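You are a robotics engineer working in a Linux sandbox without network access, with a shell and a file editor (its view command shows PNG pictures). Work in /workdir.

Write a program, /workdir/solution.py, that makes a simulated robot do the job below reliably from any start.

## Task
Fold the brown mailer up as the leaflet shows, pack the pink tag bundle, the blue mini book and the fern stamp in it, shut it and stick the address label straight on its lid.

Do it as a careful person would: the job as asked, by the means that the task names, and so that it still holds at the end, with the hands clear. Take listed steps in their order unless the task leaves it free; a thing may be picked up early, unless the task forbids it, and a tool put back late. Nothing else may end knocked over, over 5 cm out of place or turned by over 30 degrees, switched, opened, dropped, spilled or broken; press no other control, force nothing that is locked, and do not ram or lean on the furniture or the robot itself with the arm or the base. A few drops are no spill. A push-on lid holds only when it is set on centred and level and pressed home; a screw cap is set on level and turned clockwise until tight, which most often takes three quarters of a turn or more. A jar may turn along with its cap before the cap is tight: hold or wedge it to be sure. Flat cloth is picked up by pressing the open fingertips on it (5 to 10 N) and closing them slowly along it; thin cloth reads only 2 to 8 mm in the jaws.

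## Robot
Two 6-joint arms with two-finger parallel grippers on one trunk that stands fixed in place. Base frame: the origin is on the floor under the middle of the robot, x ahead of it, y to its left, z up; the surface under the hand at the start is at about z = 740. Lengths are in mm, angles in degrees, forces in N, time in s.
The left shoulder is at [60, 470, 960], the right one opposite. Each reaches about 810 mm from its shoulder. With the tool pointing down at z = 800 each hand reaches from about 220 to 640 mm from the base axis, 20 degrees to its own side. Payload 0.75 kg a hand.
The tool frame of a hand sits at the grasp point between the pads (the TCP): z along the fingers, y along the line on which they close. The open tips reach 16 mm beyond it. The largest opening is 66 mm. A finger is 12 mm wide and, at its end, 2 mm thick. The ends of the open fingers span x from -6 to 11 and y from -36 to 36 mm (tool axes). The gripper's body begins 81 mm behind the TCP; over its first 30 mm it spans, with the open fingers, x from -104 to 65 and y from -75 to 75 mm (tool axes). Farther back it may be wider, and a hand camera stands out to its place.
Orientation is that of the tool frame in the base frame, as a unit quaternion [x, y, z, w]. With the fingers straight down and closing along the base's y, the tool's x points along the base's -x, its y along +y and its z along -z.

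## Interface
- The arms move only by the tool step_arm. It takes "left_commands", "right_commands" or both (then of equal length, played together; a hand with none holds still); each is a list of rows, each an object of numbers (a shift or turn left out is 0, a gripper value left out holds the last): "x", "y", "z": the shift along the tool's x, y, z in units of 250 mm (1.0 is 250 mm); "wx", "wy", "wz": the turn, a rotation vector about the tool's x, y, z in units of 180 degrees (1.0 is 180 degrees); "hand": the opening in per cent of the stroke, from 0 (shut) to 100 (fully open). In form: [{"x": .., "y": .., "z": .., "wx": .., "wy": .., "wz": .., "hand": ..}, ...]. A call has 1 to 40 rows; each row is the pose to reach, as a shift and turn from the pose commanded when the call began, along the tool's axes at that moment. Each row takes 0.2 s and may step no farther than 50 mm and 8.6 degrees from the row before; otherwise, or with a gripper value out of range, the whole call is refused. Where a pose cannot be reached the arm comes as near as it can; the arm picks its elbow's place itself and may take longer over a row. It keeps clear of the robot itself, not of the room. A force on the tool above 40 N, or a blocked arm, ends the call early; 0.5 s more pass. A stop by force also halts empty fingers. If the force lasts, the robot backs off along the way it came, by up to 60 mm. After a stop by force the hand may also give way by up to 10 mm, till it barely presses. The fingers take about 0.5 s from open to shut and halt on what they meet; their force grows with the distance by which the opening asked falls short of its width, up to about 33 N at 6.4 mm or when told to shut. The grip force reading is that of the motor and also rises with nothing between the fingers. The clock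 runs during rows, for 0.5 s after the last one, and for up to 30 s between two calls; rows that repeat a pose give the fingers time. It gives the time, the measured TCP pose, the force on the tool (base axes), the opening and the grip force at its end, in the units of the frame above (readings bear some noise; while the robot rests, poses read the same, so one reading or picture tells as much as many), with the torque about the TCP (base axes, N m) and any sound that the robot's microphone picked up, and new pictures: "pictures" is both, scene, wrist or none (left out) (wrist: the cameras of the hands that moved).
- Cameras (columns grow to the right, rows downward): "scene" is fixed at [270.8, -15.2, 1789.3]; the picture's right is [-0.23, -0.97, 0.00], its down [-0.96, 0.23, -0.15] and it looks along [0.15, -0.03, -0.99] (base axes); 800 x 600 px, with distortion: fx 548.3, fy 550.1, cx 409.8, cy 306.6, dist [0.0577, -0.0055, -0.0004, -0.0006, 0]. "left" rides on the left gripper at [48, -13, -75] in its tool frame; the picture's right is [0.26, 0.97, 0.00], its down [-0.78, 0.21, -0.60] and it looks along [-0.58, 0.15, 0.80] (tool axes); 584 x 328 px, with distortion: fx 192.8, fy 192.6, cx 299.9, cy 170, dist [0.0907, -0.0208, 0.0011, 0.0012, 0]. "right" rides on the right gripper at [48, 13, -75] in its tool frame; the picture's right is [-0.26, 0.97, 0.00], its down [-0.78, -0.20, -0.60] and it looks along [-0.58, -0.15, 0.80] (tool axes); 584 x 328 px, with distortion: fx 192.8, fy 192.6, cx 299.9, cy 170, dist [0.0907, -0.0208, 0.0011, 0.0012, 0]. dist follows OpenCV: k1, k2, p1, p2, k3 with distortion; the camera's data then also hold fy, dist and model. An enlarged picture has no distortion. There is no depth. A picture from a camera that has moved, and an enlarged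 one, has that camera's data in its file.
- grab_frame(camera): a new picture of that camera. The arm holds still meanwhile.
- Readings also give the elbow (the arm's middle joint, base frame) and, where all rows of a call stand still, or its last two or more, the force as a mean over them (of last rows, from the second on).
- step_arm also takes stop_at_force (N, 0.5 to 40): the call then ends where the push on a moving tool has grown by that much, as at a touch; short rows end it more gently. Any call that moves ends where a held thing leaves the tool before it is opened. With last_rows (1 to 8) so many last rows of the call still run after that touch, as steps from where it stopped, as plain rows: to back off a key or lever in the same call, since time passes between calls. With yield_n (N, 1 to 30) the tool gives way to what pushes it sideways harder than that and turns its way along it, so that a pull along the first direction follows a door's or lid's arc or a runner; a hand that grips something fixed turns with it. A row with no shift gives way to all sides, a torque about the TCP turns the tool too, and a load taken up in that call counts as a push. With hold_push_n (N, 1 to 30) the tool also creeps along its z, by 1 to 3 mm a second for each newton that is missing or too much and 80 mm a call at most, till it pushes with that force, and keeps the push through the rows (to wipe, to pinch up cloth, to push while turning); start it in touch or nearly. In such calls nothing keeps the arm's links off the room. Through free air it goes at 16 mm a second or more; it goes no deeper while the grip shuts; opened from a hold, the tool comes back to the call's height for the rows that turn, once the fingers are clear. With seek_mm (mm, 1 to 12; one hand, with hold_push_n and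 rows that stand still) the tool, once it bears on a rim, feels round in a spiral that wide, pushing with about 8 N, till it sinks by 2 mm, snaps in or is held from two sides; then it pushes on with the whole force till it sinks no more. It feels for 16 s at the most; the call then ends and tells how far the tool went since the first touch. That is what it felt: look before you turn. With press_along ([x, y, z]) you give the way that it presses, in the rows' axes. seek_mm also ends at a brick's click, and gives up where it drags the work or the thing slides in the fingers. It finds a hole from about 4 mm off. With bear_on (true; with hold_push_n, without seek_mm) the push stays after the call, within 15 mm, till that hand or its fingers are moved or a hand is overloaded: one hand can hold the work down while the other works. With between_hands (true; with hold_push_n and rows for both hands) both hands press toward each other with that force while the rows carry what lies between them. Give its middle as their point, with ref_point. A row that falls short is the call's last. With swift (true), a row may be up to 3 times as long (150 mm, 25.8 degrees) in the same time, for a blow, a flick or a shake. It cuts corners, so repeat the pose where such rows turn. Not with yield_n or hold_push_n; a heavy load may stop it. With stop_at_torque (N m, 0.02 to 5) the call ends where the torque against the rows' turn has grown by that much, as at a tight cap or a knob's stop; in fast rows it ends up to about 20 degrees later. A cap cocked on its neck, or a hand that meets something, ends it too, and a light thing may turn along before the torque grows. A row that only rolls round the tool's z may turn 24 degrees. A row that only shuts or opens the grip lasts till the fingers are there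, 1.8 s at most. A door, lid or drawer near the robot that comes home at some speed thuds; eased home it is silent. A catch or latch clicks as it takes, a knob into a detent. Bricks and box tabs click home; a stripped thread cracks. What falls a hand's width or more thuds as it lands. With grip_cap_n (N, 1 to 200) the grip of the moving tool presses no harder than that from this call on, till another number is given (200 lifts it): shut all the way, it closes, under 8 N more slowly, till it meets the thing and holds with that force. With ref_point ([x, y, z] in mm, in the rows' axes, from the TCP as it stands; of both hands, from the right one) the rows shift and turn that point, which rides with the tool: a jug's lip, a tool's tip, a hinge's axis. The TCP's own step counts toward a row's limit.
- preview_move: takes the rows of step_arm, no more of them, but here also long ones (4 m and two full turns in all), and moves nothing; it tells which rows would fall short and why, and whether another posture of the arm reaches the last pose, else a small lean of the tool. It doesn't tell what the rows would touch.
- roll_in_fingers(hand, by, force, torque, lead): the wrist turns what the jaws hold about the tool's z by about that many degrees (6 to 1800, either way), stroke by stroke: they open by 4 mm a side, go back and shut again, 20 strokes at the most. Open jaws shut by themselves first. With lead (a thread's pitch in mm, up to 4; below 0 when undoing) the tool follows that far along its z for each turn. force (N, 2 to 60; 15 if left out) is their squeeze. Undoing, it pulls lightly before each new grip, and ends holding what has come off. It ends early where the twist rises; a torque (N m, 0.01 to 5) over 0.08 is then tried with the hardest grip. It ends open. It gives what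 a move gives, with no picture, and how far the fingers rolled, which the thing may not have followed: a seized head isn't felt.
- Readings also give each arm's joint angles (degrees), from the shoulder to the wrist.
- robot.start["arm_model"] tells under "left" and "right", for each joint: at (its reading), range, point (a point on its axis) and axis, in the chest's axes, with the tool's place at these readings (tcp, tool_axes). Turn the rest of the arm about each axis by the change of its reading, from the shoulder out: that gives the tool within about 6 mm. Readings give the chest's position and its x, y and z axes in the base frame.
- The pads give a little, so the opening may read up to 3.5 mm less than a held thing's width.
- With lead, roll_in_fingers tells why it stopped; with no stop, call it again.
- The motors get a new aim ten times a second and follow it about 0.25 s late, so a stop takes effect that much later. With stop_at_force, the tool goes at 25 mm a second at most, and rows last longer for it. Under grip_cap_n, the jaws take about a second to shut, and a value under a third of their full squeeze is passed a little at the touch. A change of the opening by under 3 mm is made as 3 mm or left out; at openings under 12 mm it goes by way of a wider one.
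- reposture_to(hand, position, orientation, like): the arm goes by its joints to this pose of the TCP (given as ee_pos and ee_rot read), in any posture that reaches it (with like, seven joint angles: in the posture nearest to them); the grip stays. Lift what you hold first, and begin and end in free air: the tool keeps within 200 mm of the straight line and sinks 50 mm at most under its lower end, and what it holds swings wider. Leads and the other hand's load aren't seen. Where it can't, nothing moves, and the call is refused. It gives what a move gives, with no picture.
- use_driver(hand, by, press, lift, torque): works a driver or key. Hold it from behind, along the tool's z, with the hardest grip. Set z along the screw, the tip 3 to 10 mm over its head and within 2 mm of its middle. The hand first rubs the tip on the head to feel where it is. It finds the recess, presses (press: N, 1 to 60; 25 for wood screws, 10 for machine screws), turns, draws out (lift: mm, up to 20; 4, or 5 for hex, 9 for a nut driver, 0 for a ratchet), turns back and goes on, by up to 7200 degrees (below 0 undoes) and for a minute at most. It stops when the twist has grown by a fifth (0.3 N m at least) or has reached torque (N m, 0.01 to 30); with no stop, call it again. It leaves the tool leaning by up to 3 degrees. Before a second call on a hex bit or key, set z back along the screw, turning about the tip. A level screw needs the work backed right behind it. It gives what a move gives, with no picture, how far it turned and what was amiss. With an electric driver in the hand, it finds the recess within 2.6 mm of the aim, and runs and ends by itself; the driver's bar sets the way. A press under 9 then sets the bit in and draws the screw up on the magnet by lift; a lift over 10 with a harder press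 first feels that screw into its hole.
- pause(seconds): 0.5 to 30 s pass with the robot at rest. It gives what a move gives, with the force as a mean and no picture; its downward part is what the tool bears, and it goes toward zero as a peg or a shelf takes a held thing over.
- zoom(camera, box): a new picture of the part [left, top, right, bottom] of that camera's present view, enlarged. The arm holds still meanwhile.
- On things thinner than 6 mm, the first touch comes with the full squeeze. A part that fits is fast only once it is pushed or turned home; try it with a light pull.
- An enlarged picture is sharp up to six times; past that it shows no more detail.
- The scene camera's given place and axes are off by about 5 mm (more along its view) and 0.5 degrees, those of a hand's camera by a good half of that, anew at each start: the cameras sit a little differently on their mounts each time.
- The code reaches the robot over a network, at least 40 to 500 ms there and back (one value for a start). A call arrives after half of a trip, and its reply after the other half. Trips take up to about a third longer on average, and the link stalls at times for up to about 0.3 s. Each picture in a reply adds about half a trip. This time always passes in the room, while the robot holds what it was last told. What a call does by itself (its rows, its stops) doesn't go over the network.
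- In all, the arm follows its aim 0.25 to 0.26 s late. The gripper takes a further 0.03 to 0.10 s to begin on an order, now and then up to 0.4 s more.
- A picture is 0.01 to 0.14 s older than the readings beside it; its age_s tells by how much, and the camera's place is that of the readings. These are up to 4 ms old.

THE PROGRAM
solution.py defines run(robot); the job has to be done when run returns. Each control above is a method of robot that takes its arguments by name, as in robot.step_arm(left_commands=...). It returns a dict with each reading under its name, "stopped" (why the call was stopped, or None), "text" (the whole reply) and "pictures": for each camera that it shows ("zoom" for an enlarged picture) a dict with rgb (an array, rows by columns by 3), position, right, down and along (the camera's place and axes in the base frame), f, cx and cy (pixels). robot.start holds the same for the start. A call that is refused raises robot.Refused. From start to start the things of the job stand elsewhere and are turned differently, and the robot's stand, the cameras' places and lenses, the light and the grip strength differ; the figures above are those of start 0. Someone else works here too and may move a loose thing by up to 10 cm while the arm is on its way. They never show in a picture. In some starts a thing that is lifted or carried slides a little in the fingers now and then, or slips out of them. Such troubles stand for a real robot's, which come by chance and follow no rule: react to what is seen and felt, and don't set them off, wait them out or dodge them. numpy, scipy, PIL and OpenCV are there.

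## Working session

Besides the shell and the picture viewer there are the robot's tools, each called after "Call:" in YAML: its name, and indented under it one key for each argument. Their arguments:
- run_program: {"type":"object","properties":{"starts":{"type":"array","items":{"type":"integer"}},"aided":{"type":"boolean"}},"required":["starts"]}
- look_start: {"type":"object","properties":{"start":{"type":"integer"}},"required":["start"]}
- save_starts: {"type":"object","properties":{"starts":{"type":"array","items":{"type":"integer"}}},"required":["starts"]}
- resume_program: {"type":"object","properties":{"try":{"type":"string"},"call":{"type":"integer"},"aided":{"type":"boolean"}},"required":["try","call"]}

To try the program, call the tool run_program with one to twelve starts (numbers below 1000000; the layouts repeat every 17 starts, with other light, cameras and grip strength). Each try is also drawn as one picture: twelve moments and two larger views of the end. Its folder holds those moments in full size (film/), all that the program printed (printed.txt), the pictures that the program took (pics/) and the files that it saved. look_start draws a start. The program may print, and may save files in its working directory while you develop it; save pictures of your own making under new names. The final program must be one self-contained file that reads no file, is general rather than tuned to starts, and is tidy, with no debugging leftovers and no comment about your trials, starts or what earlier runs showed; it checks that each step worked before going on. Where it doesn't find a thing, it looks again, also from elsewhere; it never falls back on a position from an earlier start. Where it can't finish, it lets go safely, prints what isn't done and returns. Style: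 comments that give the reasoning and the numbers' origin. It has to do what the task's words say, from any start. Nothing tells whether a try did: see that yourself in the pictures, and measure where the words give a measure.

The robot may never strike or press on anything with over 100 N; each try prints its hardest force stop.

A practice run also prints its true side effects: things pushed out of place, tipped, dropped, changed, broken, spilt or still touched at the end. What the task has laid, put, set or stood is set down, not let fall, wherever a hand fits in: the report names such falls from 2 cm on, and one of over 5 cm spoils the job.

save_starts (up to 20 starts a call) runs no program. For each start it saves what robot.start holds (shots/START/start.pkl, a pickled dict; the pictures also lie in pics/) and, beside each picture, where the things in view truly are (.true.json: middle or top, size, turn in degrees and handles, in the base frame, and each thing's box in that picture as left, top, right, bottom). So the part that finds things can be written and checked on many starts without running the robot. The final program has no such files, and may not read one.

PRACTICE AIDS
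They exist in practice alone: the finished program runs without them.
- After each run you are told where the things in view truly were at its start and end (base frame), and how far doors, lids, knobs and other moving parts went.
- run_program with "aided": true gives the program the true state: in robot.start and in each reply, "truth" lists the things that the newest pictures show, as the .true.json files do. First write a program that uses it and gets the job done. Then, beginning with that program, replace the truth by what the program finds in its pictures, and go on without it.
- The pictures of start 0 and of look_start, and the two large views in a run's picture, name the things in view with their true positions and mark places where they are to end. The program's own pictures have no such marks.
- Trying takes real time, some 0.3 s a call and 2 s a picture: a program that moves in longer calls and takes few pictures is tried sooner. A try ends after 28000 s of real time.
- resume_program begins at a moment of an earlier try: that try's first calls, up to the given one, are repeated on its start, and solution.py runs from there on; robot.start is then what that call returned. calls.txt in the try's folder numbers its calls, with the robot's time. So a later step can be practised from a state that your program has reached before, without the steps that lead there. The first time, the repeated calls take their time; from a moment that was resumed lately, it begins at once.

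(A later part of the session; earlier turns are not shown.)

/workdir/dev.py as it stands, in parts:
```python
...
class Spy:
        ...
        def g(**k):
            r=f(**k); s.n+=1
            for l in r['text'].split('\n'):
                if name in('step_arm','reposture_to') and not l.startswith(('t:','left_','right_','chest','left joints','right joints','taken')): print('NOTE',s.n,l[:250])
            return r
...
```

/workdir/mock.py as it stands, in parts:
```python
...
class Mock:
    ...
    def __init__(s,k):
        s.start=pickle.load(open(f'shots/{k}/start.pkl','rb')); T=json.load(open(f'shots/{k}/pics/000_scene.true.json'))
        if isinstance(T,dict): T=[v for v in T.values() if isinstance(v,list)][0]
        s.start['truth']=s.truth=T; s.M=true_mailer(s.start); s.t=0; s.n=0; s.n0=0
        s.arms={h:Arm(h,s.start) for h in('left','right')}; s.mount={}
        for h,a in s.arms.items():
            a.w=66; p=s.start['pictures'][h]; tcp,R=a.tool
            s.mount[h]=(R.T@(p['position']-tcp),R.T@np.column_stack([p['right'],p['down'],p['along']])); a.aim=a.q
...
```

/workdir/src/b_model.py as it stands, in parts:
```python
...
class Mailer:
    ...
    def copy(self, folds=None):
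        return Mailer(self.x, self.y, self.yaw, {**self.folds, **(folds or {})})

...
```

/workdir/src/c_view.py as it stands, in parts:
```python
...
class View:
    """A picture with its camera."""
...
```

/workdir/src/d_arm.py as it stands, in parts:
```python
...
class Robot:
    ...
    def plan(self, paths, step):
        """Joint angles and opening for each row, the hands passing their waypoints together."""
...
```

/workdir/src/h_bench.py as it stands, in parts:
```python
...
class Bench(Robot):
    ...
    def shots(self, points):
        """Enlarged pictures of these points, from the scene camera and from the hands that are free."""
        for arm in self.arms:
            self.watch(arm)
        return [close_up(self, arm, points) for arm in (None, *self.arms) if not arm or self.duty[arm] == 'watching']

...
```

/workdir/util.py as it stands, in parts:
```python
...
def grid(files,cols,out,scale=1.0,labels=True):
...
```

```bash
cd /workdir && cat shots/0/pics/000_scene.true.json | head -80; cat shots/0/pics/000_scene.json; ls runs | tail -5; ls runs/047*; cat util.py t5.py k.py
```

```text
{"time_s": 0.0, "things": [{"name": "brown mailer", "centre": [313.0, -26.0, 741.0], "size": [186.0, 123.0, 3.0], "yaw": -113.0, "tilt": 0, "foot_top_z": [740.0, 743.0], "box": [354, 328, 463, 411]}, {"name": "pink tag bundle", "centre": [476.0, 286.0, 748.0], "size": [95.0, 50.0, 16.0], "yaw": -85.0, "tilt": 0, "foot_top_z": [740.0, 756.0], "box": [203, 301, 259, 342]}, {"name": "brown mailer inside", "top": [317.0, -27.0, 743.0], "size": [142.0, 96.0], "yaw": -113.0}, {"name": "blue mini book", "centre": [567.0, 329.0, 748.0], "size": [76.0, 54.0, 16.0], "yaw": -153.0, "tilt": 0, "foot_top_z": [740.0, 756.0], "box": [174, 255, 224, 305]}, {"name": "fern stamp", "centre":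 [393.0, 274.0, 748.0], "size": [60.0, 40.0, 17.0], "yaw": 42.0, "tilt": 0, "foot_top_z": [740.0, 757.0], "box": [224, 345, 264, 381]}, {"name": "address label", "centre": [495.0, -374.0, 815.0], "size": [60.0, 90.0, 0.0], "yaw": -71.0, "tilt": 0, "foot_top_z": [814.0, 816.0], "box": [546, 199, 601, 257]}, {"name": "brown mailer left inner wall", "centre": [394.0, 167.0, 741.0], "handles": [[405.0, 193.0, 741.0]], "moves": "turns", "axis": [0.92, -0.39, 0.0], "pivot": [380.0, 134.0, 741.0], "now": 0.0, "shut_open": [90.0, 0.0], "box": [276, 318, 326, 384]}, {"name": "brown mailer left wall top", "centre": [379.0, 131.0, 741.0], "moves": "turns", "axis": [0.92, -0.39, 0.0], "pivot": [377.0, 128.0, 741.0], "now": 0.0, "shut_open": [90.0, 0.0], "box": [313, 323, 329, 385]}, {"name": "brown mailer right back ear", "centre": [357.0, -172.0, 741.0], "handles": [[345.0, -190.0, 741.0]], "moves": "turns", "axis": [-0.92, 0.39, 0.0], "pivot": [370.0, -147.0, 741.0], "now": 0.0, "shut_open": [90.0, 0.0], "box": [465, 340, 492, 348]}, {"name": "brown mailer right outer wall", "centre": [263.0, -146.0, 741.0], "moves": "turns", "axis": [-0.92, 0.39, 0.0], "pivot": [277.0, -112.0, 741.0], "now": 0.0, "shut_open": [90.0, 0.0], "box": [452, 345, 501, 418]}, {"name": "brown mailer back wall", "centre": [404.0, -64.0, 741.0], "moves": "turns", "axis": [-0.39, -0.92, 0.0], "pivot": [370.0, -49.0, 741.0], "now": -0.0, "shut_open": [90.0, 0.0], "box": [368, 291, 462, 345]}, {"name": "brown mailer right wall top", "centre": [248.0, -182.0, 741.0], "moves": "turns", "axis": [-0.92, 0.39, 0.0], "pivot": [249.0, -179.0, 741.0], "now": 0.0, "shut_open": [90.0, 0.0], "box": [492, 353, 504, 416]}, {"name": "brown mailer left outer wall", "centre": [363.0, 94.0, 741.0], "moves": "turns", "axis": [0.92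, -0.39, 0.0], "pivot": [349.0, 60.0, 741.0], "now": 0.0, "shut_open": [90.0, 0.0], "box": [316, 321, 367, 393]}, {"name": "brown mailer right inner wall", "centre": [233.0, -219.0, 741.0], "handles": [[222.0, -245.0, 741.0]], "moves": "turns", "axis": [-0.92, 0.39, 0.0], "pivot": [247.0, -185.0, 741.0], "now": 0.0, "shut_open": [90.0, 0.0], "box": [495, 354, 541, 421]}, {"name": "brown mailer right lid wing", "centre": [451.0, -202.0, 741.0], "handles": [[451.0, -233.0, 741.0]], "moves": "turns", "axis": [-0.92, 0.39, 0.0], "pivot": [460.0, -176.0, 741.0], "now": 0.0, "shut_open": [90.0, 0.0], "box": [480, 257, 503, 270]}, {"name": "brown mailer right front ear", "centre": [179.0, -97.0, 741.0], "handles": [[174.0, -119.0, 741.0]], "moves": "turns", "axis": [-0.92, 0.39, 0.0], "pivot": [188.0, -71.0, 741.0], "now": -0.0, "shut_open": [90.0, 0.0], "box": [447, 411, 481, 438]}]}{"position": [270.8, -15.2, 1789.3], "right": [-0.2293, -0.9734, 0.0], "down": [-0.962, 0.2266, -0.1522], "along": [0.1482, -0.0349, -0.9883], "f": 548.3, "cx": 409.8, "cy": 306.6, "fy": 550.1, "dist": [0.0577, -0.0055, -0.0004, -0.0006, 0], "model": "radial", "age_s": 0.019}043_start16
044_start16
045_start16
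046_start16
047_start16
calls.txt
ck_shut.pkl
ck_wings.pkl
film
film.png
pics
printed.txt
solution.py
import numpy as np, cv2, json
def loadpic(path):
    d=json.load(open(path+'.json'))
    for k in ('position','right','down','along'): d[k]=np.array(d[k],float)
    d['rgb']=cv2.imread(path+'.png')[:,:,::-1].copy()
    return d
def project(p,P):
    P=np.asarray(P,float)-p['position']
    z=P@p['along']; x=P@p['right']/z; y=P@p['down']/z
    if p.get('dist') is not None:
        k1,k2,p1,p2,k3=p['dist']; r2=x*x+y*y; f=1+k1*r2+k2*r2*r2+k3*r2**3
        x,y=x*f+2*p1*x*y+p2*(r2+2*x*x),y*f+p1*(r2+2*y*y)+2*p2*x*y
    return np.stack([p['cx']+p['f']*x,p['cy']+p.get('fy',p['f'])*y],-1)
def ortho(p,c,yaw,ur,vr,z,res):
    a=np.radians(yaw); U=np.array([np.cos(a),np.sin(a),0]);V=np.array([-np.sin(a),np.cos(a),0])
    u=np.arange(ur[1],ur[0],-res); v=np.arange(vr[1],vr[0],-res)
    P=np.array([c[0],c[1],z])+u[:,None,None]*U+v[None,:,None]*V
    m=project(p,P).astype(np.float32)
    return cv2.remap(p['rgb'],m[...,0],m[...,1],cv2.INTER_LINEAR)
def grid(files,cols,out,scale=1.0,labels=True):
    ims=[]
    for f in files:
        im=cv2.imread(f) if isinstance(f,str) else f
        ims.append(im)
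    w=int(max(i.shape[1] for i in ims)*scale); h=int(max(i.shape[0] for i in ims)*scale)
    res=[]
    for f,im in zip(files,ims):
        s=min(w/im.shape[1],h/im.shape[0]); im=cv2.resize(im,None,fx=s,fy=s,interpolation=cv2.INTER_AREA)
        c=np.zeros((h,w,3),np.uint8); c[:im.shape[0],:im.shape[1]]=im[:h,:w]
        if labels and isinstance(f,str): cv2.putText(c,f.split('/')[-1][:-4],(4,16),0,0.55,(0,255,255),1)
        res.append(c)
    while len(res)%cols: res.append(res[0]*0)
    cv2.imwrite(out,np.vstack([np.hstack(res[i:i+cols]) for i in range(0,len(res),cols)]))
import glob,pickle,json,sys,time
exec(''.join(open(f).read() for f in sorted(glob.glob('src/*.py'))))
from util import grid
def layout(k):
    T=json.load(open(f'shots/{k}/pics/000_scene.true.json'))
    if isinstance(T,dict): T=[v for v in T.values() if isinstance(v,list)][0]
    for c in('left','right'):
        U=json.load(open(f'shots/{k}/pics/000_{c}.true.json'))
        if isinstance(U,dict): U=[v for v in U.values() if isinstance(v,list)][0]
        T+=U
    return {t['name']:t for t in T}
if __name__=='__main__':
  ims=[]
  for k in range(17):
    T=layout(k); im=np.full((330,480,3),255,np.uint8); P=lambda p:np.int32([[(480-q[1])/2,(780-q[0])/2] for q in p])
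    m=T['brown mailer']; M=Mailer(*m['centre'][:2],m['yaw']+90)
    for n,p in PANELS.items(): cv2.polylines(im,[P([M.at(u,v,0) for u,v in p[3]])],True,(60,100,150))
    for n,c in (('pink tag bundle',(200,0,255)),('blue mini book',(255,0,0)),('fern stamp',(0,130,0)),('address label',(0,0,0))):
        if n not in T: print(k,'no',n); continue
        t=T[n]; R=turn(Z*t['yaw']); sz=t['size']; c0=vec(*t['centre'])
        cv2.polylines(im,[P([c0+R@vec(a*sz[0]/2,b*sz[1]/2,0) for a,b in((1,1),(1,-1),(-1,-1),(-1,1))])],True,c,2)
        if n=='address label': cv2.polylines(im,[P([c0+R@vec(a*60,38+b*60,0) for a,b in((1,1),(1,-1),(-1,-1),(-1,1))])],True,c,2)
    cv2.line(im,(0,297),(480,297),(0,0,0)); cv2.putText(im,str(k),(5,20),0,.7,(0,0,0)); cv2.rectangle(im,(0,0),(479,329),(150,150,150)); ims.append(im)
  grid(ims,5,'view/g.png',0.75)
exec(open('t5.py').read().split("if __name__")[0])
np.set_printoptions(precision=0,suppress=True,linewidth=200)
st=pickle.load(open('shots/16/start.pkl','rb')); L,Rr=Arm('left',st),Arm('right',st)
def hand_cloud(w):
    P={}
    g=lambda *r:np.stack(np.meshgrid(*[np.linspace(a,b,max(2,int((b-a)/9)+1)) for a,b in r]),-1).reshape(-1,3)
    P['rail']=g((-22,22),(-75,75),(-111,-81)); P['knob']=np.vstack([g((-104,-50),(-25,25),(-111,-81)),g((-50,0),(-12,12),(-111,-81))])
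    P['cam']=g((22,65),(-35,35),(-111,-70)); P['base']=g((-35,35),(-38,38),(-230,-111))
    F=[]
    for sg in(1,-1):
        for d in range(24,98,6):
            e=min(d,62); F+=[(x,sg*(w/2+y),16-d) for x in np.linspace(-4-.21*e,8+.4*e,4) for y in(.087*d,min(23,2+.47*e))]
    P['finger']=np.array(F); return P
EDT={}
for i,n in enumerate(NAMES): EDT[n]=cv2.distanceTransform((FLAT!=i).astype(np.uint8),cv2.DIST_L2,5)/2
def clear(tip,R,opening,M,skip=(),lim=10):
    out={}; Rs,ts=M.frames()
    for part,P in hand_cloud(opening*.66).items():
        W=tip+(P-TIP)@R.T
        for i,n in enumerate(NAMES):
            if part=='finger' and n in skip: continue
            l=(W-ts[i])@Rs[i]; d=np.hypot(EDT[n][flat_cell(l[:,0],l[:,1])],np.maximum(0,abs(l[:,2]-1.5)-1.5)).min()
            if d<lim: out[part+'>'+n]=round(d)
        d=np.hypot(np.maximum(0,W[:,0]-185),np.maximum(0,W[:,2]-833)).min()
        if d<15: out[part+'>platform']=round(d)
    return out
def follow(arm,poses):
    res=[]
    for q in arm.postures(*poses[0][:2]):
        qs=[q]
        for p in poses[1:]:
            q=arm.solve(p[0],p[1],q)
            if q is None: break
            qs.append(q)
        else:
            qs=np.array(qs); res.append('margin %.0f j5 %.0f..%.0f j4 %.0f..%.0f j6 %.0f..%.0f elbow %.0f'%(min(map(arm.margin,qs)),qs[:,4].min(),qs[:,4].max(),qs[:,3].min(),qs[:,3].max(),qs[:,5].min(),qs[:,5].max(),qs[:,2].min()))
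    return res
_HC={}
def fast(tip,R,opening,fr,names,skip=()):
    """least clearance of the hand (fingers ignored for panels in skip) -> (value, what)"""
    if opening not in _HC:
        H=hand_cloud(opening*.66); _HC[opening]=(np.vstack(list(H.values()))-TIP,np.concatenate([[k]*len(v) for k,v in H.items()]))
    P,lab=_HC[opening]; W=tip+P@R.T; best=(99,'')
    for n in names:
        i=NAMES.index(n); l=(W-fr[1][i])@fr[0][i]; d=np.hypot(EDT[n][flat_cell(l[:,0],l[:,1])],np.maximum(0,abs(l[:,2]-1.5)-1.5))
        if n in skip: d=np.where(lab=='finger',d*4,d)
        j=d.argmin(); best=min(best,(d[j],lab[j]+'>'+n))
    d=np.hypot(np.maximum(0,W[:,0]-185),np.maximum(0,W[:,2]-833))-12; best=min(best,(d.min(),'platform'))
    d=W[:,2]-743; best=min(best,(d.min(),'table'))
    return best
```

```bash
cd /workdir && cat lib1.py; cat old/e27.py
```

```text
NONE=np.zeros(3)
def jaw(point,R,opening=100):
    return point+R[:,1]*np.sign(R[2,1])*opening*0.33
def natural(arm,p,tilt=62):
    d=p-arm.points[1]; return pointing(np.degrees(np.arctan2(d[1],d[0])),tilt)
class Bench:
    def __init__(s,bot,M,OFF): s.bot,s.M,s.OFF=bot,M,OFF; bot.M=M
    def at(s,arm,u,v,w): return s.M.at(u,arm.sign*v,w)
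    def along(s,arm,u,v,w): return s.M.R@vec(u,arm.sign*v,w)
    def aim(s,arm,heading,tilt,roll=0): return s.M.R@pointing(arm.sign*heading,tilt,arm.sign*roll)
    def side(s,arm): return s.at(arm,-10,250,190)
    def enter(s,arm,R,opening,later=()):
        s.bot.swing(arm,s.side(arm),R,later); s.bot.move({arm:[(s.side(arm),R,opening)]})
    def leave(s,arm,*via):
        s.bot.move({arm:[(arm.pose()[0],None,None,NONE)]+[(p,) for p in via]+[(s.side(arm),)]})
    def look(s,tag='look'):
        T=state(s.bot,tag,s.M.folds)
        if T: s.M=Mailer(*s.mine((T.x,T.y,0))[:2],T.yaw+s.OFF[2],T.folds)
    def mine(s,p): c=vec(332,-29,0); return turn(Z*s.OFF[2])@(vec(*p)-c)+c+vec(s.OFF[0],s.OFF[1],0)
    def ck(s,name): save(s.bot,name,M=s.M,OFF=s.OFF)
    def rep(s,tag,arm=None,cam='scene'): rep(s.bot,tag,s.M,arm,cam)
    def press(s,spots,force):
        bot=s.bot
        for arm,(p,R) in spots.items(): s.enter(arm,R,0,[(p,R)])
        low={arm:p+6*abs(R[2,0])*Z for arm,(p,R) in spots.items()}
        bot.move({arm:[(p+100*Z,),(p+8*Z,)] for arm,p in low.items()}); bot.settle(*spots)
        bot.move({arm:[(p-Z,),(None,None,None,-force*Z)] for arm,p in low.items()},step=4)
    def hold(s,arm,u,v,R=None,force=14):
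        p=s.at(arm,u,v,CARD); s.press({arm:(p,natural(arm,p) if R is None else R)},force)
    def unhold(s,arm): s.leave(arm,arm.pose()[0]+100*Z)
    def drag(s,goal,spot=(98,116),orient=None):
        bot=s.bot
        for _ in range(4):
            M=s.M
            if max(abs(M.x-goal.x),abs(M.y-goal.y),3*abs(M.yaw-goal.yaw))<6: return
            pts={a:s.at(a,*spot,CARD) for a in bot.arms}
            s.press({a:(p,s.aim(a,*orient) if orient else natural(a,p)) for a,p in pts.items()},4)
            loc={a:M.local(a.pose()[0]) for a in bot.arms}; h={a:a.pose(a.aim)[0][2]-TABLE for a in bot.arms}
            mid=lambda t:Mailer(M.x+t*(goal.x-M.x),M.y+t*(goal.y-M.y),M.yaw+t*(goal.yaw-M.yaw))
            tgt={a:goal.at(*loc[a][:2],h[a]) for a in bot.arms}
            f={a:2.0*unit(tgt[a]-M.at(*loc[a][:2],h[a]))-4*Z for a in bot.arms}
            bot.move({a:[(mid(t).at(*loc[a][:2],h[a]),None,None,f[a]) for t in (.02,.25,.5,.75,1)]+[()] for a in bot.arms},step=6)
            for k in range(4):
                err={a:(tgt[a]-a.pose()[0])*vec(1,1,0) for a in bot.arms}; print('  drag err',*err.values())
                if max(map(np.linalg.norm,err.values()))<3: break
                bot.move({a:[(a.pose(a.aim)[0]+err[a],),()] for a in bot.arms},step=4)
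            bot.move({a:[(a.pose()[0],None,None,NONE),(a.pose()[0]+100*Z,),(s.side(a),)] for a in bot.arms})
            s.M=goal.copy(M.folds); s.look()
    def hook(s,arm,edge,d,rad,orient,top,spot,hold_orient,push=4.5,then=None):
        bot=s.bot; other=bot.arms[arm.sign>0]; err=lambda a=arm:a.pose()[0]-a.pose(a.aim)[0]; d0=d
        for attempt in range(6):
            R=s.aim(arm,*orient); d=s.along(arm,*d0,0); e=s.at(arm,*edge,0)-5*d; J=lambda p:jaw(p,R)
            s.hold(other,*spot,hold_orient and s.aim(other,*hold_orient),force=7); h=other.pose(other.aim)[0]
            s.enter(arm,R,100,[(J(e),R)])
            bot.move({arm:[(J(e+90*Z),),(J(e+8*Z),)]}); bot.settle(arm)
            bot.move({arm:[(J(e),None,None,-5*Z),()]},step=3); e0=err()
            bot.move({other:[(None,None,None,-3*d-7*Z),(h-6*d,),(None,None,None,-(2+push)*d-9*Z),(),(None,None,None,-push*d-14*Z),()],arm:[(),(),(None,None,None,push*d-5*Z)]},step=1.5); e1=err()
            c=e+rad*d; out=lambda a:-d*cosd(a)+Z*sind(a)
            bot.move({arm:[(None,None,None,push*d+f*Z) for f in (-3,-2,-2,-2,-1,-1,0,1)]+[(J(c+.5*Z+(rad-.8)*out(a)),None,None,-push*out(a)) for a in range(3,top+1,3)]+[()],
                      other:[()]*8+[(None,None,None,-push*cosd(a)*d-14*Z) for a in range(3,top+1,3)]})
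            ok=-err()@out(top)<12
            print('  hook',e0@s.M.R,e1@s.M.R,err()@s.M.R,err(other)@s.M.R); s.rep('hooked')
            if ok and then: return then(R)
            bot.move({arm:[(arm.pose()[0],None,None,NONE),(J(e-10*d+(rad*sind(top)+5)*Z),),(J(e-10*d+100*Z),)],other:[(other.pose()[0],None,None,-10*Z)]},step=12)
            s.leave(arm); s.unhold(other); s.look()
            if ok: return
        raise Failed('hook')
    def front(s,arm,other):
        bot=s.bot
        s.hook(arm,(-134,28),(1,0),72.5,(0,83,-90),48,(38,22),(-90,55,-90))
        s.hold(other,40,60,s.aim(other,-90,55,-90))
        R=s.aim(arm,0,80,-90); d=s.along(arm,1,0,0)
        def P(a,r,off=0): return s.at(arm,-61.5-r*cosd(a)-off*sind(a),45,1.5+r*sind(a)-off*cosd(a))
        def Fo(a,r): return (1.5*(0.45*a+7)/r)*s.along(arm,sind(a),0,cosd(a))
        up=-R[:,2]
        bot.move({arm:[(jaw(P(19,80)+70*Z,R),R),(jaw(P(19,80)-12*up,R),)]})
        bot.move({arm:[(jaw(P(19,72)-12*up,R),None,None,d)]+[(jaw(P(a,72)-(12+(a-18)/8)*up,R),None,None,Fo(a,72)+d*max(0,1-a/90)) for a in range(24,85,6)]},step=6); s.rep('84',arm)
        bot.move({arm:[(jaw(P(a,55,2.5),R),None,None,Fo(a,55)) for a in list(range(95,141,9))+[144]]},step=10); s.rep('144',arm)
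        bot.settle(arm); bot.link.pause(seconds=12); s.rep('dwell',arm)
        bot.move({arm:[(jaw(P(a,55,2.5),R),None,None,NONE) for a in range(135,69,-13)]},step=10)
        s.leave(arm,jaw(P(70,55,2.5),R)+70*Z); s.unhold(other); s.M.folds['front']=86; s.look('front up')
    def back(s,arm,other,lid=-30,top=159):
        bot=s.bot; n='wing '+'RL'[arm.sign>0]
        s.hook(arm,(200,145.2),(0,-1),63.5,(-90,68,-90),30,(200,20),None)
        s.hold(other,-15,45,s.aim(other,-90,66))
        def grip(wall,lid,wing,opening=0,r=38):
            Rs,ts=s.M.copy({'back':wall,'lid':lid,n:wing}).frames(); i=NAMES.index(n)
            R=Rs[i]@pointing(-90*arm.sign,0,-90*arm.sign)
            return Rs[i]@vec(200,arm.sign*(81.7+r),1.5+0.33*opening-1.5*(opening>0))+ts[i],R,opening
        R=s.aim(arm,-90,42,-90); s.enter(arm,R,100,[grip(0,0,40),grip(70,0,0),grip(top,lid,0)]); J=lambda u,v,w:jaw(s.at(arm,u,v,w),R)
        bot.move({arm:[(J(200,160,70),),(J(200,155,8),)]}); bot.settle(arm)
        bot.move({arm:[(J(200,150,3.5),),(J(200,120,3.5),)]},step=5); s.rep('under',arm)
        bot.move({arm:[grip(0,0,38,100),grip(8,4,36,100),grip(16,8,30,100)]},step=8); s.rep('lifted',arm)
        bot.move({arm:[grip(16,8,30,o) for o in (80,60,40,25,12,0,0,0,0)]}); s.rep('gripped %.1f'%arm.width,arm)
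        bot.move({arm:[grip(a,8-(a-16)/4,30-(a-16)*0.6) for a in range(20,77,8)]},step=12); s.rep('76',arm)
        s.unhold(other); s.hold(other,-30,205,s.aim(other,-90,72,-90),force=6)
        def push(a): return (1.5*(0.45*a+7)/73)*s.along(arm,-sind(a),0,cosd(a))-1.0*Z
        def G(a): k=(a-76)/(top-76); return grip(a,-7+(lid+7)*k,-6-4*k)
        bot.move({arm:[(*G(a),push(a)) for a in np.linspace(83,125,7)]},step=12); s.rep('125',arm)
        s.unhold(other); s.rep('free',arm)
        bot.move({arm:[(*G(a),push(a)) for a in np.linspace(130,top,5)]},step=12); s.rep('top',arm)
        bot.settle(arm); bot.link.pause(seconds=12); s.rep('dwell',arm); state(bot,'dwell',dict(back=top,lid=lid))
        bot.move({arm:[(*G(a),NONE) for a in np.linspace(top-10,104,5)]},step=12); s.rep('86',arm)
        p,R,_=G(104); bot.move({arm:[(p,R,100),(),()]}); s.leave(arm,p-60*R[:,2])
        s.M.folds['back']=86; s.look('back up')
    def refront(s,arm,other,top=147):
        bot=s.bot
        s.hold(other,40,60,s.aim(other,-90,55,-90))
        R=s.aim(arm,0,80,-90)
        def P(a,r,off=0): return s.at(arm,-61.5-r*cosd(a)-off*sind(a),45,1.5+r*sind(a)-off*cosd(a))
        def Fo(a,r): return (1.5*(0.45*a+7)/r)*s.along(arm,sind(a),0,cosd(a))
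        s.enter(arm,R,100,[(jaw(P(75,55,2.5),R),R)])
        bot.move({arm:[(jaw(P(75,55,2.5),R)+70*Z,),(jaw(P(75,55,2.5),R),)]})
        bot.move({arm:[(jaw(P(a,55,2.5),R),None,None,Fo(a,55)) for a in np.linspace(90,top,8)]},step=10)
        bot.settle(arm); bot.link.pause(seconds=12); s.rep('dwell',arm)
        bot.move({arm:[(jaw(P(a,55,2.5),R),None,None,NONE) for a in range(135,79,-11)]},step=10)
        s.leave(arm,jaw(P(80,55,2.5),R)+70*Z); s.unhold(other); s.M.folds['front']=86; s.look('front up')
    def ear_pose(s,arm,wall,a,lean,t,opening=0,h=42,r=43):
        n=wall+' ear '+'RL'[arm.sign>0]; e=1 if wall=='back' else -1; i=NAMES.index(n); sg=arm.sign
        Rs,ts=s.M.copy({n:a,wall:lean}).frames()
        z=vec(-e*sind(t),-sg*cosd(t),0); x=vec(-e*cosd(t),sg*sind(t),0)
        return Rs[i]@vec(e*(61.5+h),sg*(89.7+r),1.5)+ts[i],Rs[i]@np.column_stack([x,np.cross(z,x),z]),opening
    def ear(s,arm,wall,dwell=12,keep=False):
        bot=s.bot; n=wall+' ear '+'RL'[arm.sign>0]; t,top,h=(53,144,45) if wall=='back' else (80,142,42); w0=s.M.folds[wall]
        a0=s.M.folds[n]+8; P=lambda a,o=0,w=None:s.ear_pose(arm,wall,a,w or w0+(85-w0)*np.clip((a-a0)/40,0,1),t,o,h)
        p,R,_=P(a0); s.enter(arm,R,55,[P(a) for a in (a0,100,top)])
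        bot.move({arm:[(p-60*R[:,2]+60*Z,),(p-60*R[:,2],),(p-30*R[:,2],),(p,)]}); bot.settle(arm); s.rep('straddle',arm,arm.side)
        bot.move({arm:[P(a0,o) for o in (50,30,15,0,0,0)]}); s.rep('grip %.1f'%arm.width,arm,arm.side)
        bot.move({arm:[P(a) for a in np.linspace(a0+10,top,int((top-a0)/10))]},step=12); bot.settle(arm); s.rep(n,arm,arm.side)
        bot.link.pause(seconds=dwell); state(bot,'dwell',{**s.M.folds,n:top})
        bot.move({arm:[P(a) for a in np.linspace(top-10,90,6)]+[P(90,0,90)]},step=12); bot.settle(arm); bot.link.pause(seconds=5); s.rep('stood',arm,arm.side)
        s.M.folds[n]=88; s.M.folds[wall]=87
        if keep: bot.move({arm:[(None,None,None,-6*Z),()]})
        else: s.drop(arm)
        s.look(n)
    def drop(s,arm):
        p,R=arm.pose(arm.aim); s.bot.move({arm:[(p,R,40,NONE),(),()]}); s.leave(arm,p-60*R[:,2],p-60*R[:,2]+60*Z)
    def back_ear(s,arm,top=125):
        bot=s.bot; n='back ear '+'RL'[arm.sign>0]; a0=s.M.folds[n]
        def P(a,off=4,back=0):
            hd,t,h=[np.interp(a,[0,60,90,140],v) for v in ([-105,-85,-80,-76],[38,38,37,35],[32,32,31,25])]
            R=s.aim(arm,hd,t); return s.M.copy({n:a}).point(n,61.5+h,arm.sign*(89.7+48),-off)-back*R[:,2],R
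        def F(a): return 0.57*(0.45*a+7)/48*unit(P(a+1)[0]-P(a)[0])
        p,R=P(a0,16); s.enter(arm,R,0,[P(a) for a in (a0,60,top)])
        bot.move({arm:[(P(a0,16,70)[0]+40*Z,),P(a0,16,40),(p,)]}); bot.settle(arm); s.rep('behind',arm,arm.side)
        for part in ((0,30,45,60),(75,90,105,top)):
            bot.move({arm:[(*P(a),None,F(a)) for a in part]},step=8); s.rep('%d'%part[-1],arm,arm.side)
        bot.move({arm:[(*P(a),None,NONE) for a in np.linspace(top,50,6)]+[P(50,8,40)]},step=12)
        s.leave(arm); s.M.folds[n]=60; s.look(n)
    def strip(s,arm,other,hook=True):
        bot=s.bot; k='RL'[arm.sign>0]; spot=(0,62); ho=(-90,84,180)
        def J(v,w,t): R=s.aim(arm,-90,t,-90); return jaw(s.at(arm,-33,v,w),R),R
        d=s.along(arm,0,-1,0)
        s.enter(arm,J(255,4,55)[1],100,[J(255,4,55),J(110,100,60)])
        bot.move({arm:[J(258,70,55),J(252,9,55) if hook else J(235,25,55)]}); bot.settle(arm)
        def G(outer,top,inner,opening=0,r=38):
            Rs,ts=s.M.copy({'outer '+k:outer,'top '+k:top,'inner '+k:inner}).frames(); i=NAMES.index('inner '+k)
            return Rs[i]@vec(-33,arm.sign*(173.1+r),1.5+0.33*opening-1.5*(opening>0))+ts[i],Rs[i]@pointing(-90*arm.sign,0,-90*arm.sign),opening
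        bot.move({arm:[J(*p) for p in [(248,4,55),(228,5,55)]*hook+[(212,18,55)]]+[G(2,8,45,100)]},step=8); s.rep('under',arm,arm.side)
        bot.move({arm:[G(2,8,45,o) for o in (80,60,40,25,12,0,0,0,0)]}); s.rep('gripped %.1f'%arm.width,arm,arm.side)
        for part in ([(15,8,40),(30,8,33),(45,8,26)],[(60,8,19),(75,8,12),(91,8,5)]):
            bot.move({arm:[G(*f) for f in part]},step=10); s.rep('raised',arm,arm.side)
        bot.link.pause(seconds=6)
        bot.move({arm:[G(*f) for f in [(75,8,10),(55,8,15)]]},step=12)
        p,R,_=G(55,8,15); bot.move({arm:[(p,R,50),(),()]}); bot.move({arm:[(p-55*R[:,2],),(s.at(arm,-33,250,130),)]}); s.look('curled'); s.ck('raised')
        s.roll(arm,other)
    def D(s,arm,v,w,tilt,o,finger=1):
        R=s.aim(arm,-90,tilt,90); y=R[:,1]*np.sign(R[:,1]@s.along(arm,0,-1,0))
        return s.at(arm,-10,v,w)+finger*y*o*.33,R,o
    def path2b(s,arm):
        D=lambda *a:s.D(arm,*a); U=lambda v,w,t,o=100:D(v,w,t,o,-1)
        return [U(200,170,85,60),U(200,70,82,60),U(165,70,80,60),U(125,88,76,80),U(100,98,72),U(82,100,68),U(65,98,65),U(42,88,62),D(96,45,64,100),D(96,30,72,92)]
    def roll(s,arm,other):
        bot=s.bot; k='RL'[arm.sign>0]; D=lambda *a:s.D(arm,*a); P=s.path2b(arm)
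        s.leave(arm); s.enter(arm,P[0][1],60,P); bot.move({arm:P[:2]}); bot.move({arm:P[2:]},step=8); s.rep('2b',arm,arm.side)
        s.unhold(other); s.look(); s.ck('rolled'+k)
        bot.clicks=0
        for attempt in range(4):
            bot.move({arm:[D(96,29,82,67),D(96,22,89,50)]},step=6); bot.settle(arm); s.rep('2c %.1f'%arm.width,arm,arm.side)
            bot.move({arm:[D(90,20,89-5*(attempt>0),0),(),(),(),(),()]},step=6,grip_cap_n=15 if attempt<2 else 30); s.rep('pinch %.1f'%arm.width,arm,arm.side)
            if arm.width<10.2 and not bot.clicks:
                p,R,_=D(90,20,89,0)
                for dz,f in ((0,8),(2,14),(4,20)):
                    bot.move({arm:[(p-dz*Z,R,0,-f*Z),(),()]},step=3,grip_cap_n=10); s.rep('down %.1f'%arm.width,arm,arm.side)
                    if bot.clicks: break
            if bot.clicks: break
            bot.move({arm:[(None,None,None,NONE),D(96,30,80,80),(),()]}); s.look('open')
        else: raise Failed('tabs')
        s.M.folds.update({'outer '+k:90,'top '+k:80,'inner '+k:100})
    def carry(s,arm,goal):
        bot=s.bot; p,R=arm.pose(); p0,R0=s.M.local(p),s.M.R.T@R
        bot.move({arm:[(p,R,0,-2*Z),(),()]},grip_cap_n=20)
        bot.move({arm:[(goal.at(*p0),goal.R@R0,0,-2*Z),(),()]},step=8); s.rep('carried',arm)
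        s.M=goal.copy(s.M.folds)
    def unpinch(s,arm):
        bot=s.bot; p,R=arm.pose(); bot.move({arm:[(p,R,0,NONE),()]}); bot.move({arm:[(p,R,45),(),()]},grip_cap_n=200); s.leave(arm,p+90*Z)
    def shift(s,arm,goal):
        bot=s.bot; P=[s.D(arm,90,w,89,o,0) for w,o in ((150,45),(45,45),(45,0))]
        s.enter(arm,P[0][1],45,P); bot.move({arm:P[:2]}); bot.settle(arm); bot.move({arm:[P[2],(),(),()]},grip_cap_n=20)
        s.carry(arm,goal); s.unpinch(arm); s.look()
    def pack(s,arm,t,level):
        bot=s.bot; c=s.mine(t['centre']); size=t['size']; long=t['yaw']+s.OFF[2]+(90 if size[1]>size[0] else 0); width=min(size[:2])
        def H(knob): return pointing(knob+180,82,180)
        put=H(s.M.yaw+180); top=CARD+level
        way=[(s.M.at(4,200,190),put),(s.M.at(4,0,130),put),(s.M.at(4,0,top+5),put)]
        g=vec(c[0],c[1],TABLE+5); best=None
        for knob in (long,long+180):
            for q in arm.postures(g+150*Z,H(knob)):
                r=min(arm.room(q,[(g,H(knob)),(g+150*Z,H(knob))]+way),25)-abs(q[3])/20
                if best is None or r>best[0]: best=r,q,H(knob)
        r,q,R=best; print('room',r,q); bot.repose(arm,q)
        bot.move({arm:[(g+150*Z,R,100),(g+30*Z,)]}); bot.settle(arm); bot.move({arm:[(g,)]},step=8); bot.settle(arm); s.rep('at item',arm,arm.side)
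        bot.move({arm:[(g,R,0),(),(),(),()]},grip_cap_n=8); s.rep('gripped %.1f'%arm.width,arm,arm.side)
        bot.move({arm:[(g+150*Z,)]+way[:2]},step=20); bot.settle(arm); s.rep('over %.1f'%arm.width,arm,arm.side)
        bot.move({arm:[(way[2][0]+8*Z,)]},step=12); bot.settle(arm); bot.move({arm:[way[2],(None,None,None,-2*Z),()]},step=4); s.rep('down',arm,arm.side)
        bot.move({arm:[(None,None,min(100,(width+10)/.66),NONE),(),()]},grip_cap_n=200); bot.move({arm:way[1::-1]})
        u=thing(bot.link.grab_frame(camera='scene'),t['name']); print('  packed',u and (s.M.local(s.mine(u['centre'])),u['yaw'],u['tilt']))
    def flap(s,arm,top=112,dwell=1):
        bot=s.bot; i=NAMES.index('flap'); l0=s.M.folds['lid']; sg=arm.sign
        def G(a,o=0,back=0,t=15):
            Rs,ts=s.M.copy({'flap':a}).frames(); z=vec(-sind(t),-sg*cosd(t),0); y=Z*G.flip
            return Rs[i]@(vec(255+45,sg*62,1.5)-back*z)+ts[i],Rs[i]@axes(z,y),o
        a0=s.M.folds['flap']; best=None
        for G.flip in (1,-1):
            P=[G(a0,60,90)]+[G(a) for a in (a0,50,100,top)]
            for q in arm.postures(*P[0][:2]):
                r=min(arm.room(q,P),25)-abs(q[3])/100+(q[4]>0)
                if best is None or r>best[0]: best=r,q,G.flip
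        r,q,G.flip=best; print('room',r,q); bot.repose(arm,q)
        bot.move({arm:[G(a0,60,90),G(a0,60,30),G(a0,60)]}); bot.settle(arm); bot.move({arm:[G(a0,o) for o in (40,20,0,0,0)]}); s.rep('flap gripped %.1f'%arm.width,arm,arm.side)
        bot.move({arm:[G(a) for a in np.linspace(a0+10,top,15)]},step=12); bot.settle(arm); s.rep('flap bent')
        bot.move({arm:[G(a) for a in np.linspace(top-10,62,6)]},step=12); bot.move({arm:[G(62,40),(),()]}); bot.move({arm:[G(62,40,90)]})
        s.M.folds['flap']=58; s.look('flap')
    def wing(s,arm,dwell=3):
        bot=s.bot; n='wing '+'RL'[arm.sign>0]; i=NAMES.index('lid'); Rs,ts=s.M.frames(); sg=arm.sign
        R=Rs[i]@axes(vec(-sind(25),-sg*cosd(25),0),Z*sg)
        if R[2,0]>0: R=R@turn(180*Z)
        def P(a,r,o=100,out=0,f=0,lead=0): return Rs[i]@vec(194,sg*(81.7+r*cosd(a)+out),1.5+lead+r*sind(a)-.33*o)+ts[i],R,o,f*Rs[i]@vec(0,-sg*sind(a),cosd(a))
        path=[P(a,np.interp(a,[0,60,90,140],[52,54,50,45]),f=np.interp(a,[-15,15,140],[0,.8,1.2]),lead=np.interp(a,[-15,15,60,100],[0,7,7,0])) for a in range(-15,141,15)]
        s.enter(arm,R,100,path); bot.move({arm:[P(-15,52,out=70),path[0]]}); bot.settle(arm)
        bot.move({arm:path[:5]},step=10); s.rep('45',arm,arm.side); s.look('45'); bot.move({arm:path[5:8]},step=10); s.rep('90',arm,arm.side); bot.move({arm:path[8:]},step=10); s.look('135')
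        shut=Rs[i]@vec(194,sg*42,4.5)+ts[i]
        bot.move({arm:[(shut,R,30,NONE),(shut,R,0),(),()]},step=6,grip_cap_n=6); bot.link.pause(seconds=dwell); s.rep('pinched %.1f'%arm.width,arm,arm.side)
        bot.move({arm:[(shut,R,30),()]},grip_cap_n=200); bot.move({arm:[P(135,48),P(110,50),P(90,52),P(90,52,out=70)]},step=12); s.leave(arm)
        s.M.folds[n]=95; s.look(n)
    def steady(s,arm):
        bot=s.bot; R=s.aim(arm,-90,58,180); p=s.at(arm,-22,91,77)
        s.enter(arm,R,60,[(p,R)]); bot.move({arm:[(s.at(arm,-22,125,130),),(p+8*Z,)]}); bot.settle(arm)
        bot.move({arm:[(p,),(None,None,None,-10*Z),()]},step=4); s.rep('steady',arm,arm.side)
    def unsteady(s,arm): s.leave(arm,s.at(arm,-22,125,130))
    def shut(s,arm):
        bot=s.bot; l0=s.M.folds['lid']; sg=arm.sign
        def lid(a,r,off=0): return s.M.copy({'lid':a}).point('lid',255-r,25*sg,-off)
        def flap(a,f,r): return s.M.copy({'lid':a,'flap':f}).point('flap',255+r,25*sg,0)
        def span(p,q):
            d=s.M.R.T@(p-q); return (p+q)/2,s.M.R@turn(Y*np.degrees(np.arctan2(-d[2],d[0])))@pointing(-90*sg,66),min(100,np.linalg.norm(d)/.66)
        def B(a,f,rl,rf=40,off=0): return span(lid(a,rl,off),flap(a,f,rf))
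        def A(a,r,pitch): p=lid(a,r); return span(p,p-s.M.R@vec(66*cosd(pitch),0,66*sind(pitch)))
        first=B(l0,86,12,40,8); p,R,o=first
        path=[B(10,88,15),B(25,90,22),B(40,92,32),B(48,96,38)]
        s.enter(arm,R,o,[(p+42*Z,R),first]+path+[B(66,116,40),A(90,25,5),(A(90,25,5)[0]+100*Z,R),(s.side(arm),R)])
        bot.move({arm:[(s.at(arm,20,200,235),),(p+42*Z,)]}); bot.settle(arm); bot.move({arm:[(p,)]},step=8); s.look('behind')
        bot.move({arm:path[:2]},step=8); s.look('25')
        bot.move({arm:path[2:]},step=8); bot.settle(arm); s.look('48')
        bot.move({arm:[B(50,f,40) for f in (106,116)]+[()]},step=4); s.rep('tucked',arm,arm.side)
        bot.move({arm:[B(a,116,40) for a in (55,60,66)]},step=5); s.rep('66',arm,arm.side)
        bot.move({arm:[B(66,100,40),A(67,38,8)]},step=5); s.look('66 free')
        bot.move({arm:[A(a,r,5) for a,r in ((72,35),(80,30),(88,25))]},step=5); s.look('88')
        bot.move({arm:[(*A(90,25,5),-8*Z),(),()]},step=3); s.rep('press',arm,arm.side)
        p,R,_=A(90,25,5); bot.move({arm:[(p,R,None,NONE),(p+100*Z,)]}); s.leave(arm); s.M.folds['lid']=90; s.look('shut')
    def lab(s,tag,cams=('right','scene')):
        T=None
        for c in cams: r=s.bot.link.grab_frame(camera=c); T=thing(r,'address label') or T
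        a=s.bot.right; print(s.bot.link.n,tag,'w %.1f'%a.width,'tip',a.pose()[0].round(),'err',a.miss(),'F',a.force.round(),T and {k:v for k,v in T.items() if k not in('name','box')})
    def peel(s,arm,c,h,beta=30,psi=35):
        bot=s.bot; d=turn(Z*h)@X; best=None
        def H(h,beta,roll): R0=pointing(h,beta,roll); return turn(R0[:,1]*np.sign(R0[2,1])*psi)@R0
        p=c-34*d
        for roll in (90,-90):
            R=H(h,beta,roll)
            for q in arm.postures(p-50*R[:,2]+80*Z,R):
                r=arm.room(q,[(p,R),(p+100*Z,R),(s.M.at(-30,-20,130),H(s.M.yaw,38,roll)),(s.M.at(-30,-20,80),H(s.M.yaw,38,roll))])
                if best is None or r>best[0]: best=r,q,roll
        r,q,roll=best; print('room',r,q,roll); R=H(h,beta,roll); s.H=lambda beta:H(s.M.yaw,beta,roll)
        bot.repose(arm,q); bot.move({arm:[(p-50*R[:,2]+80*Z,R,45),(p-50*d,)]}); bot.settle(arm); s.lab('before')
        bot.move({arm:[(p,)]},step=8); bot.settle(arm); s.lab('around')
        bot.move({arm:[(p,R,0),(),(),(),()]},grip_cap_n=10); s.lab('gripped')
        for part in ((5,10,20),(30,45,63),(75,90,110)):
            bot.move({arm:[(c+(-18+min(k,63)-(16+k)*cosd(33))*d+(16+k)*sind(33)*Z,) for k in part]},step=4); s.lab('peel %d'%part[-1])
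    def stick(s,arm,other,v=-20):
        bot=s.bot; R=s.H(38); top=76.5; at=lambda u,w:s.M.at(u,v,top+w)
        bot.move({arm:[(arm.pose(arm.aim)[0]+30*Z,),(at(-14,95),R)]},step=15); bot.settle(arm); s.lab('over')
        for a in (45,38,28,16,5):
            bot.move({arm:[(at(46-79*cosd(min(a,38)),79*sind(a)),)]},step=4); bot.settle(arm); s.lab('down %d'%a)
        Ro=s.aim(other,-90,60,0); p=at(22,3); s.enter(other,Ro,0,[(p,Ro)]); bot.move({other:[(p+70*Z,),(p+10*Z,)]}); bot.settle(other)
        bot.move({other:[(p-2*Z,),(None,None,None,-5*Z),()]},step=4); s.lab('pressed',('right','left'))
        bot.move({arm:[(None,None,15),(),()]},grip_cap_n=200); s.lab('opened',('right','left'))
        for u in (-40,-50,-60): bot.move({arm:[(at(u,9),)]},step=3); s.lab('out %d'%u,('right','left'))
        bot.move({arm:[(at(-68,50),),(s.M.at(-50,-150,130),)]})
        for u in (0,-20,-38,38):
            q=at(u,3); bot.move({other:[(None,None,None,NONE),(other.pose()[0]+15*Z,),(q+12*Z,),(q-2*Z,),(None,None,None,-5*Z),()]},step=6); s.lab('dab %d'%u,('left',))
        s.unhold(other); s.lab('done',('scene',))
    def clamp(s,arm,goal=None):
        bot=s.bot; R=s.aim(arm,-90,55,180); p=s.at(arm,-61.5,36,54)
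        s.enter(arm,R,50,[(p,R)]); bot.move({arm:[(p+70*Z,),(p,)]}); bot.settle(arm)
        bot.move({arm:[(p,R,0),(),(),()]},grip_cap_n=25)
        if goal: s.carry(arm,goal)
        bot.move({arm:[(None,None,None,-10*Z),()]}); s.rep('clamp %.1f'%arm.width,arm,arm.side)
    def unclamp(s,arm): s.unpinch(arm)
def run(link):
    bot,S=begin(link); L,Rr=bot.left,bot.right; bot.clicks=0
    try:
        s=Bench(bot,S['M'],S['OFF']); s.leave(L); s.clamp(Rr,Mailer(362,-10,0)); s.look()
        s.flap(L); s.wing(L); s.unclamp(Rr); s.look(); s.clamp(L); s.look(); s.wing(Rr); s.unclamp(L); s.look(); s.ck('wings')
        s.steady(L); s.look(); s.shut(Rr); s.unsteady(L); s.look(); s.ck('shut')
        s.peel(Rr,s.mine((380,-379,815)),25+s.OFF[2]); s.stick(Rr,L); s.look()
    except Exception as e: print('FAILED',traceback.format_exc()[-500:])
    end()
```

```bash
cd /workdir && df -h . | tail -1; du -sh runs; ls runs/047*/pics | head -8; ls runs/047*/pics | tail -4; tail -5 runs/047*/calls.txt | cut -c1-200; ls runs/*/pics/*zoom* | head -3; cat $(ls runs/*/pics/*zoom*.json | head -1); free -g | head -2; nproc
```

```text
/dev/vda        252G  2.3G   79G   3% /
798M	runs
1004_right.json
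1004_right.png
1005_scene.json
1005_scene.png
1007_right.json
1007_right.png
1008_scene.json
1008_scene.png
998_right.json
998_right.png
999_scene.json
999_scene.png
1006 1439.4 s step_arm
1007 1439.5 s grab_frame
1008 1439.7 s grab_frame
1009 1439.9 s grab_frame
1010 1440.1 s grab_frame
runs/002_start0/pics/004_zoom.json
runs/002_start0/pics/004_zoom.png
runs/002_start0/pics/005_zoom.json
{"position": [270.8, -15.2, 1789.3], "right": [-0.2293, -0.9734, 0.0], "down": [-0.962, 0.2266, -0.1522], "along": [0.1482, -0.0349, -0.9883], "f": 2108.6, "cx": 684.1, "cy": 1158.6, "age_s": 0.02}               total        used        free      shared  buff/cache   available
Mem:               3           0           3           0           0           3
2
```

```bash
cd /workdir && cat > t6.py <<'E'
from t5 import *
ims=[]
for k in range(17):
    st=pickle.load(open(f'shots/{k}/start.pkl','rb')); v=View(st['pictures']['scene'])
    im=v.plan(np.arange(720,180,-2.),np.arange(560,-600,-2.),750)[:,:,::-1].copy(); cv2.putText(im,str(k),(5,20),0,.7,(0,255,255)); ims.append(im)
grid(ims[:12],3,'view/g.png',1)
E
python3 t6.py
```

```text
(no output)
```

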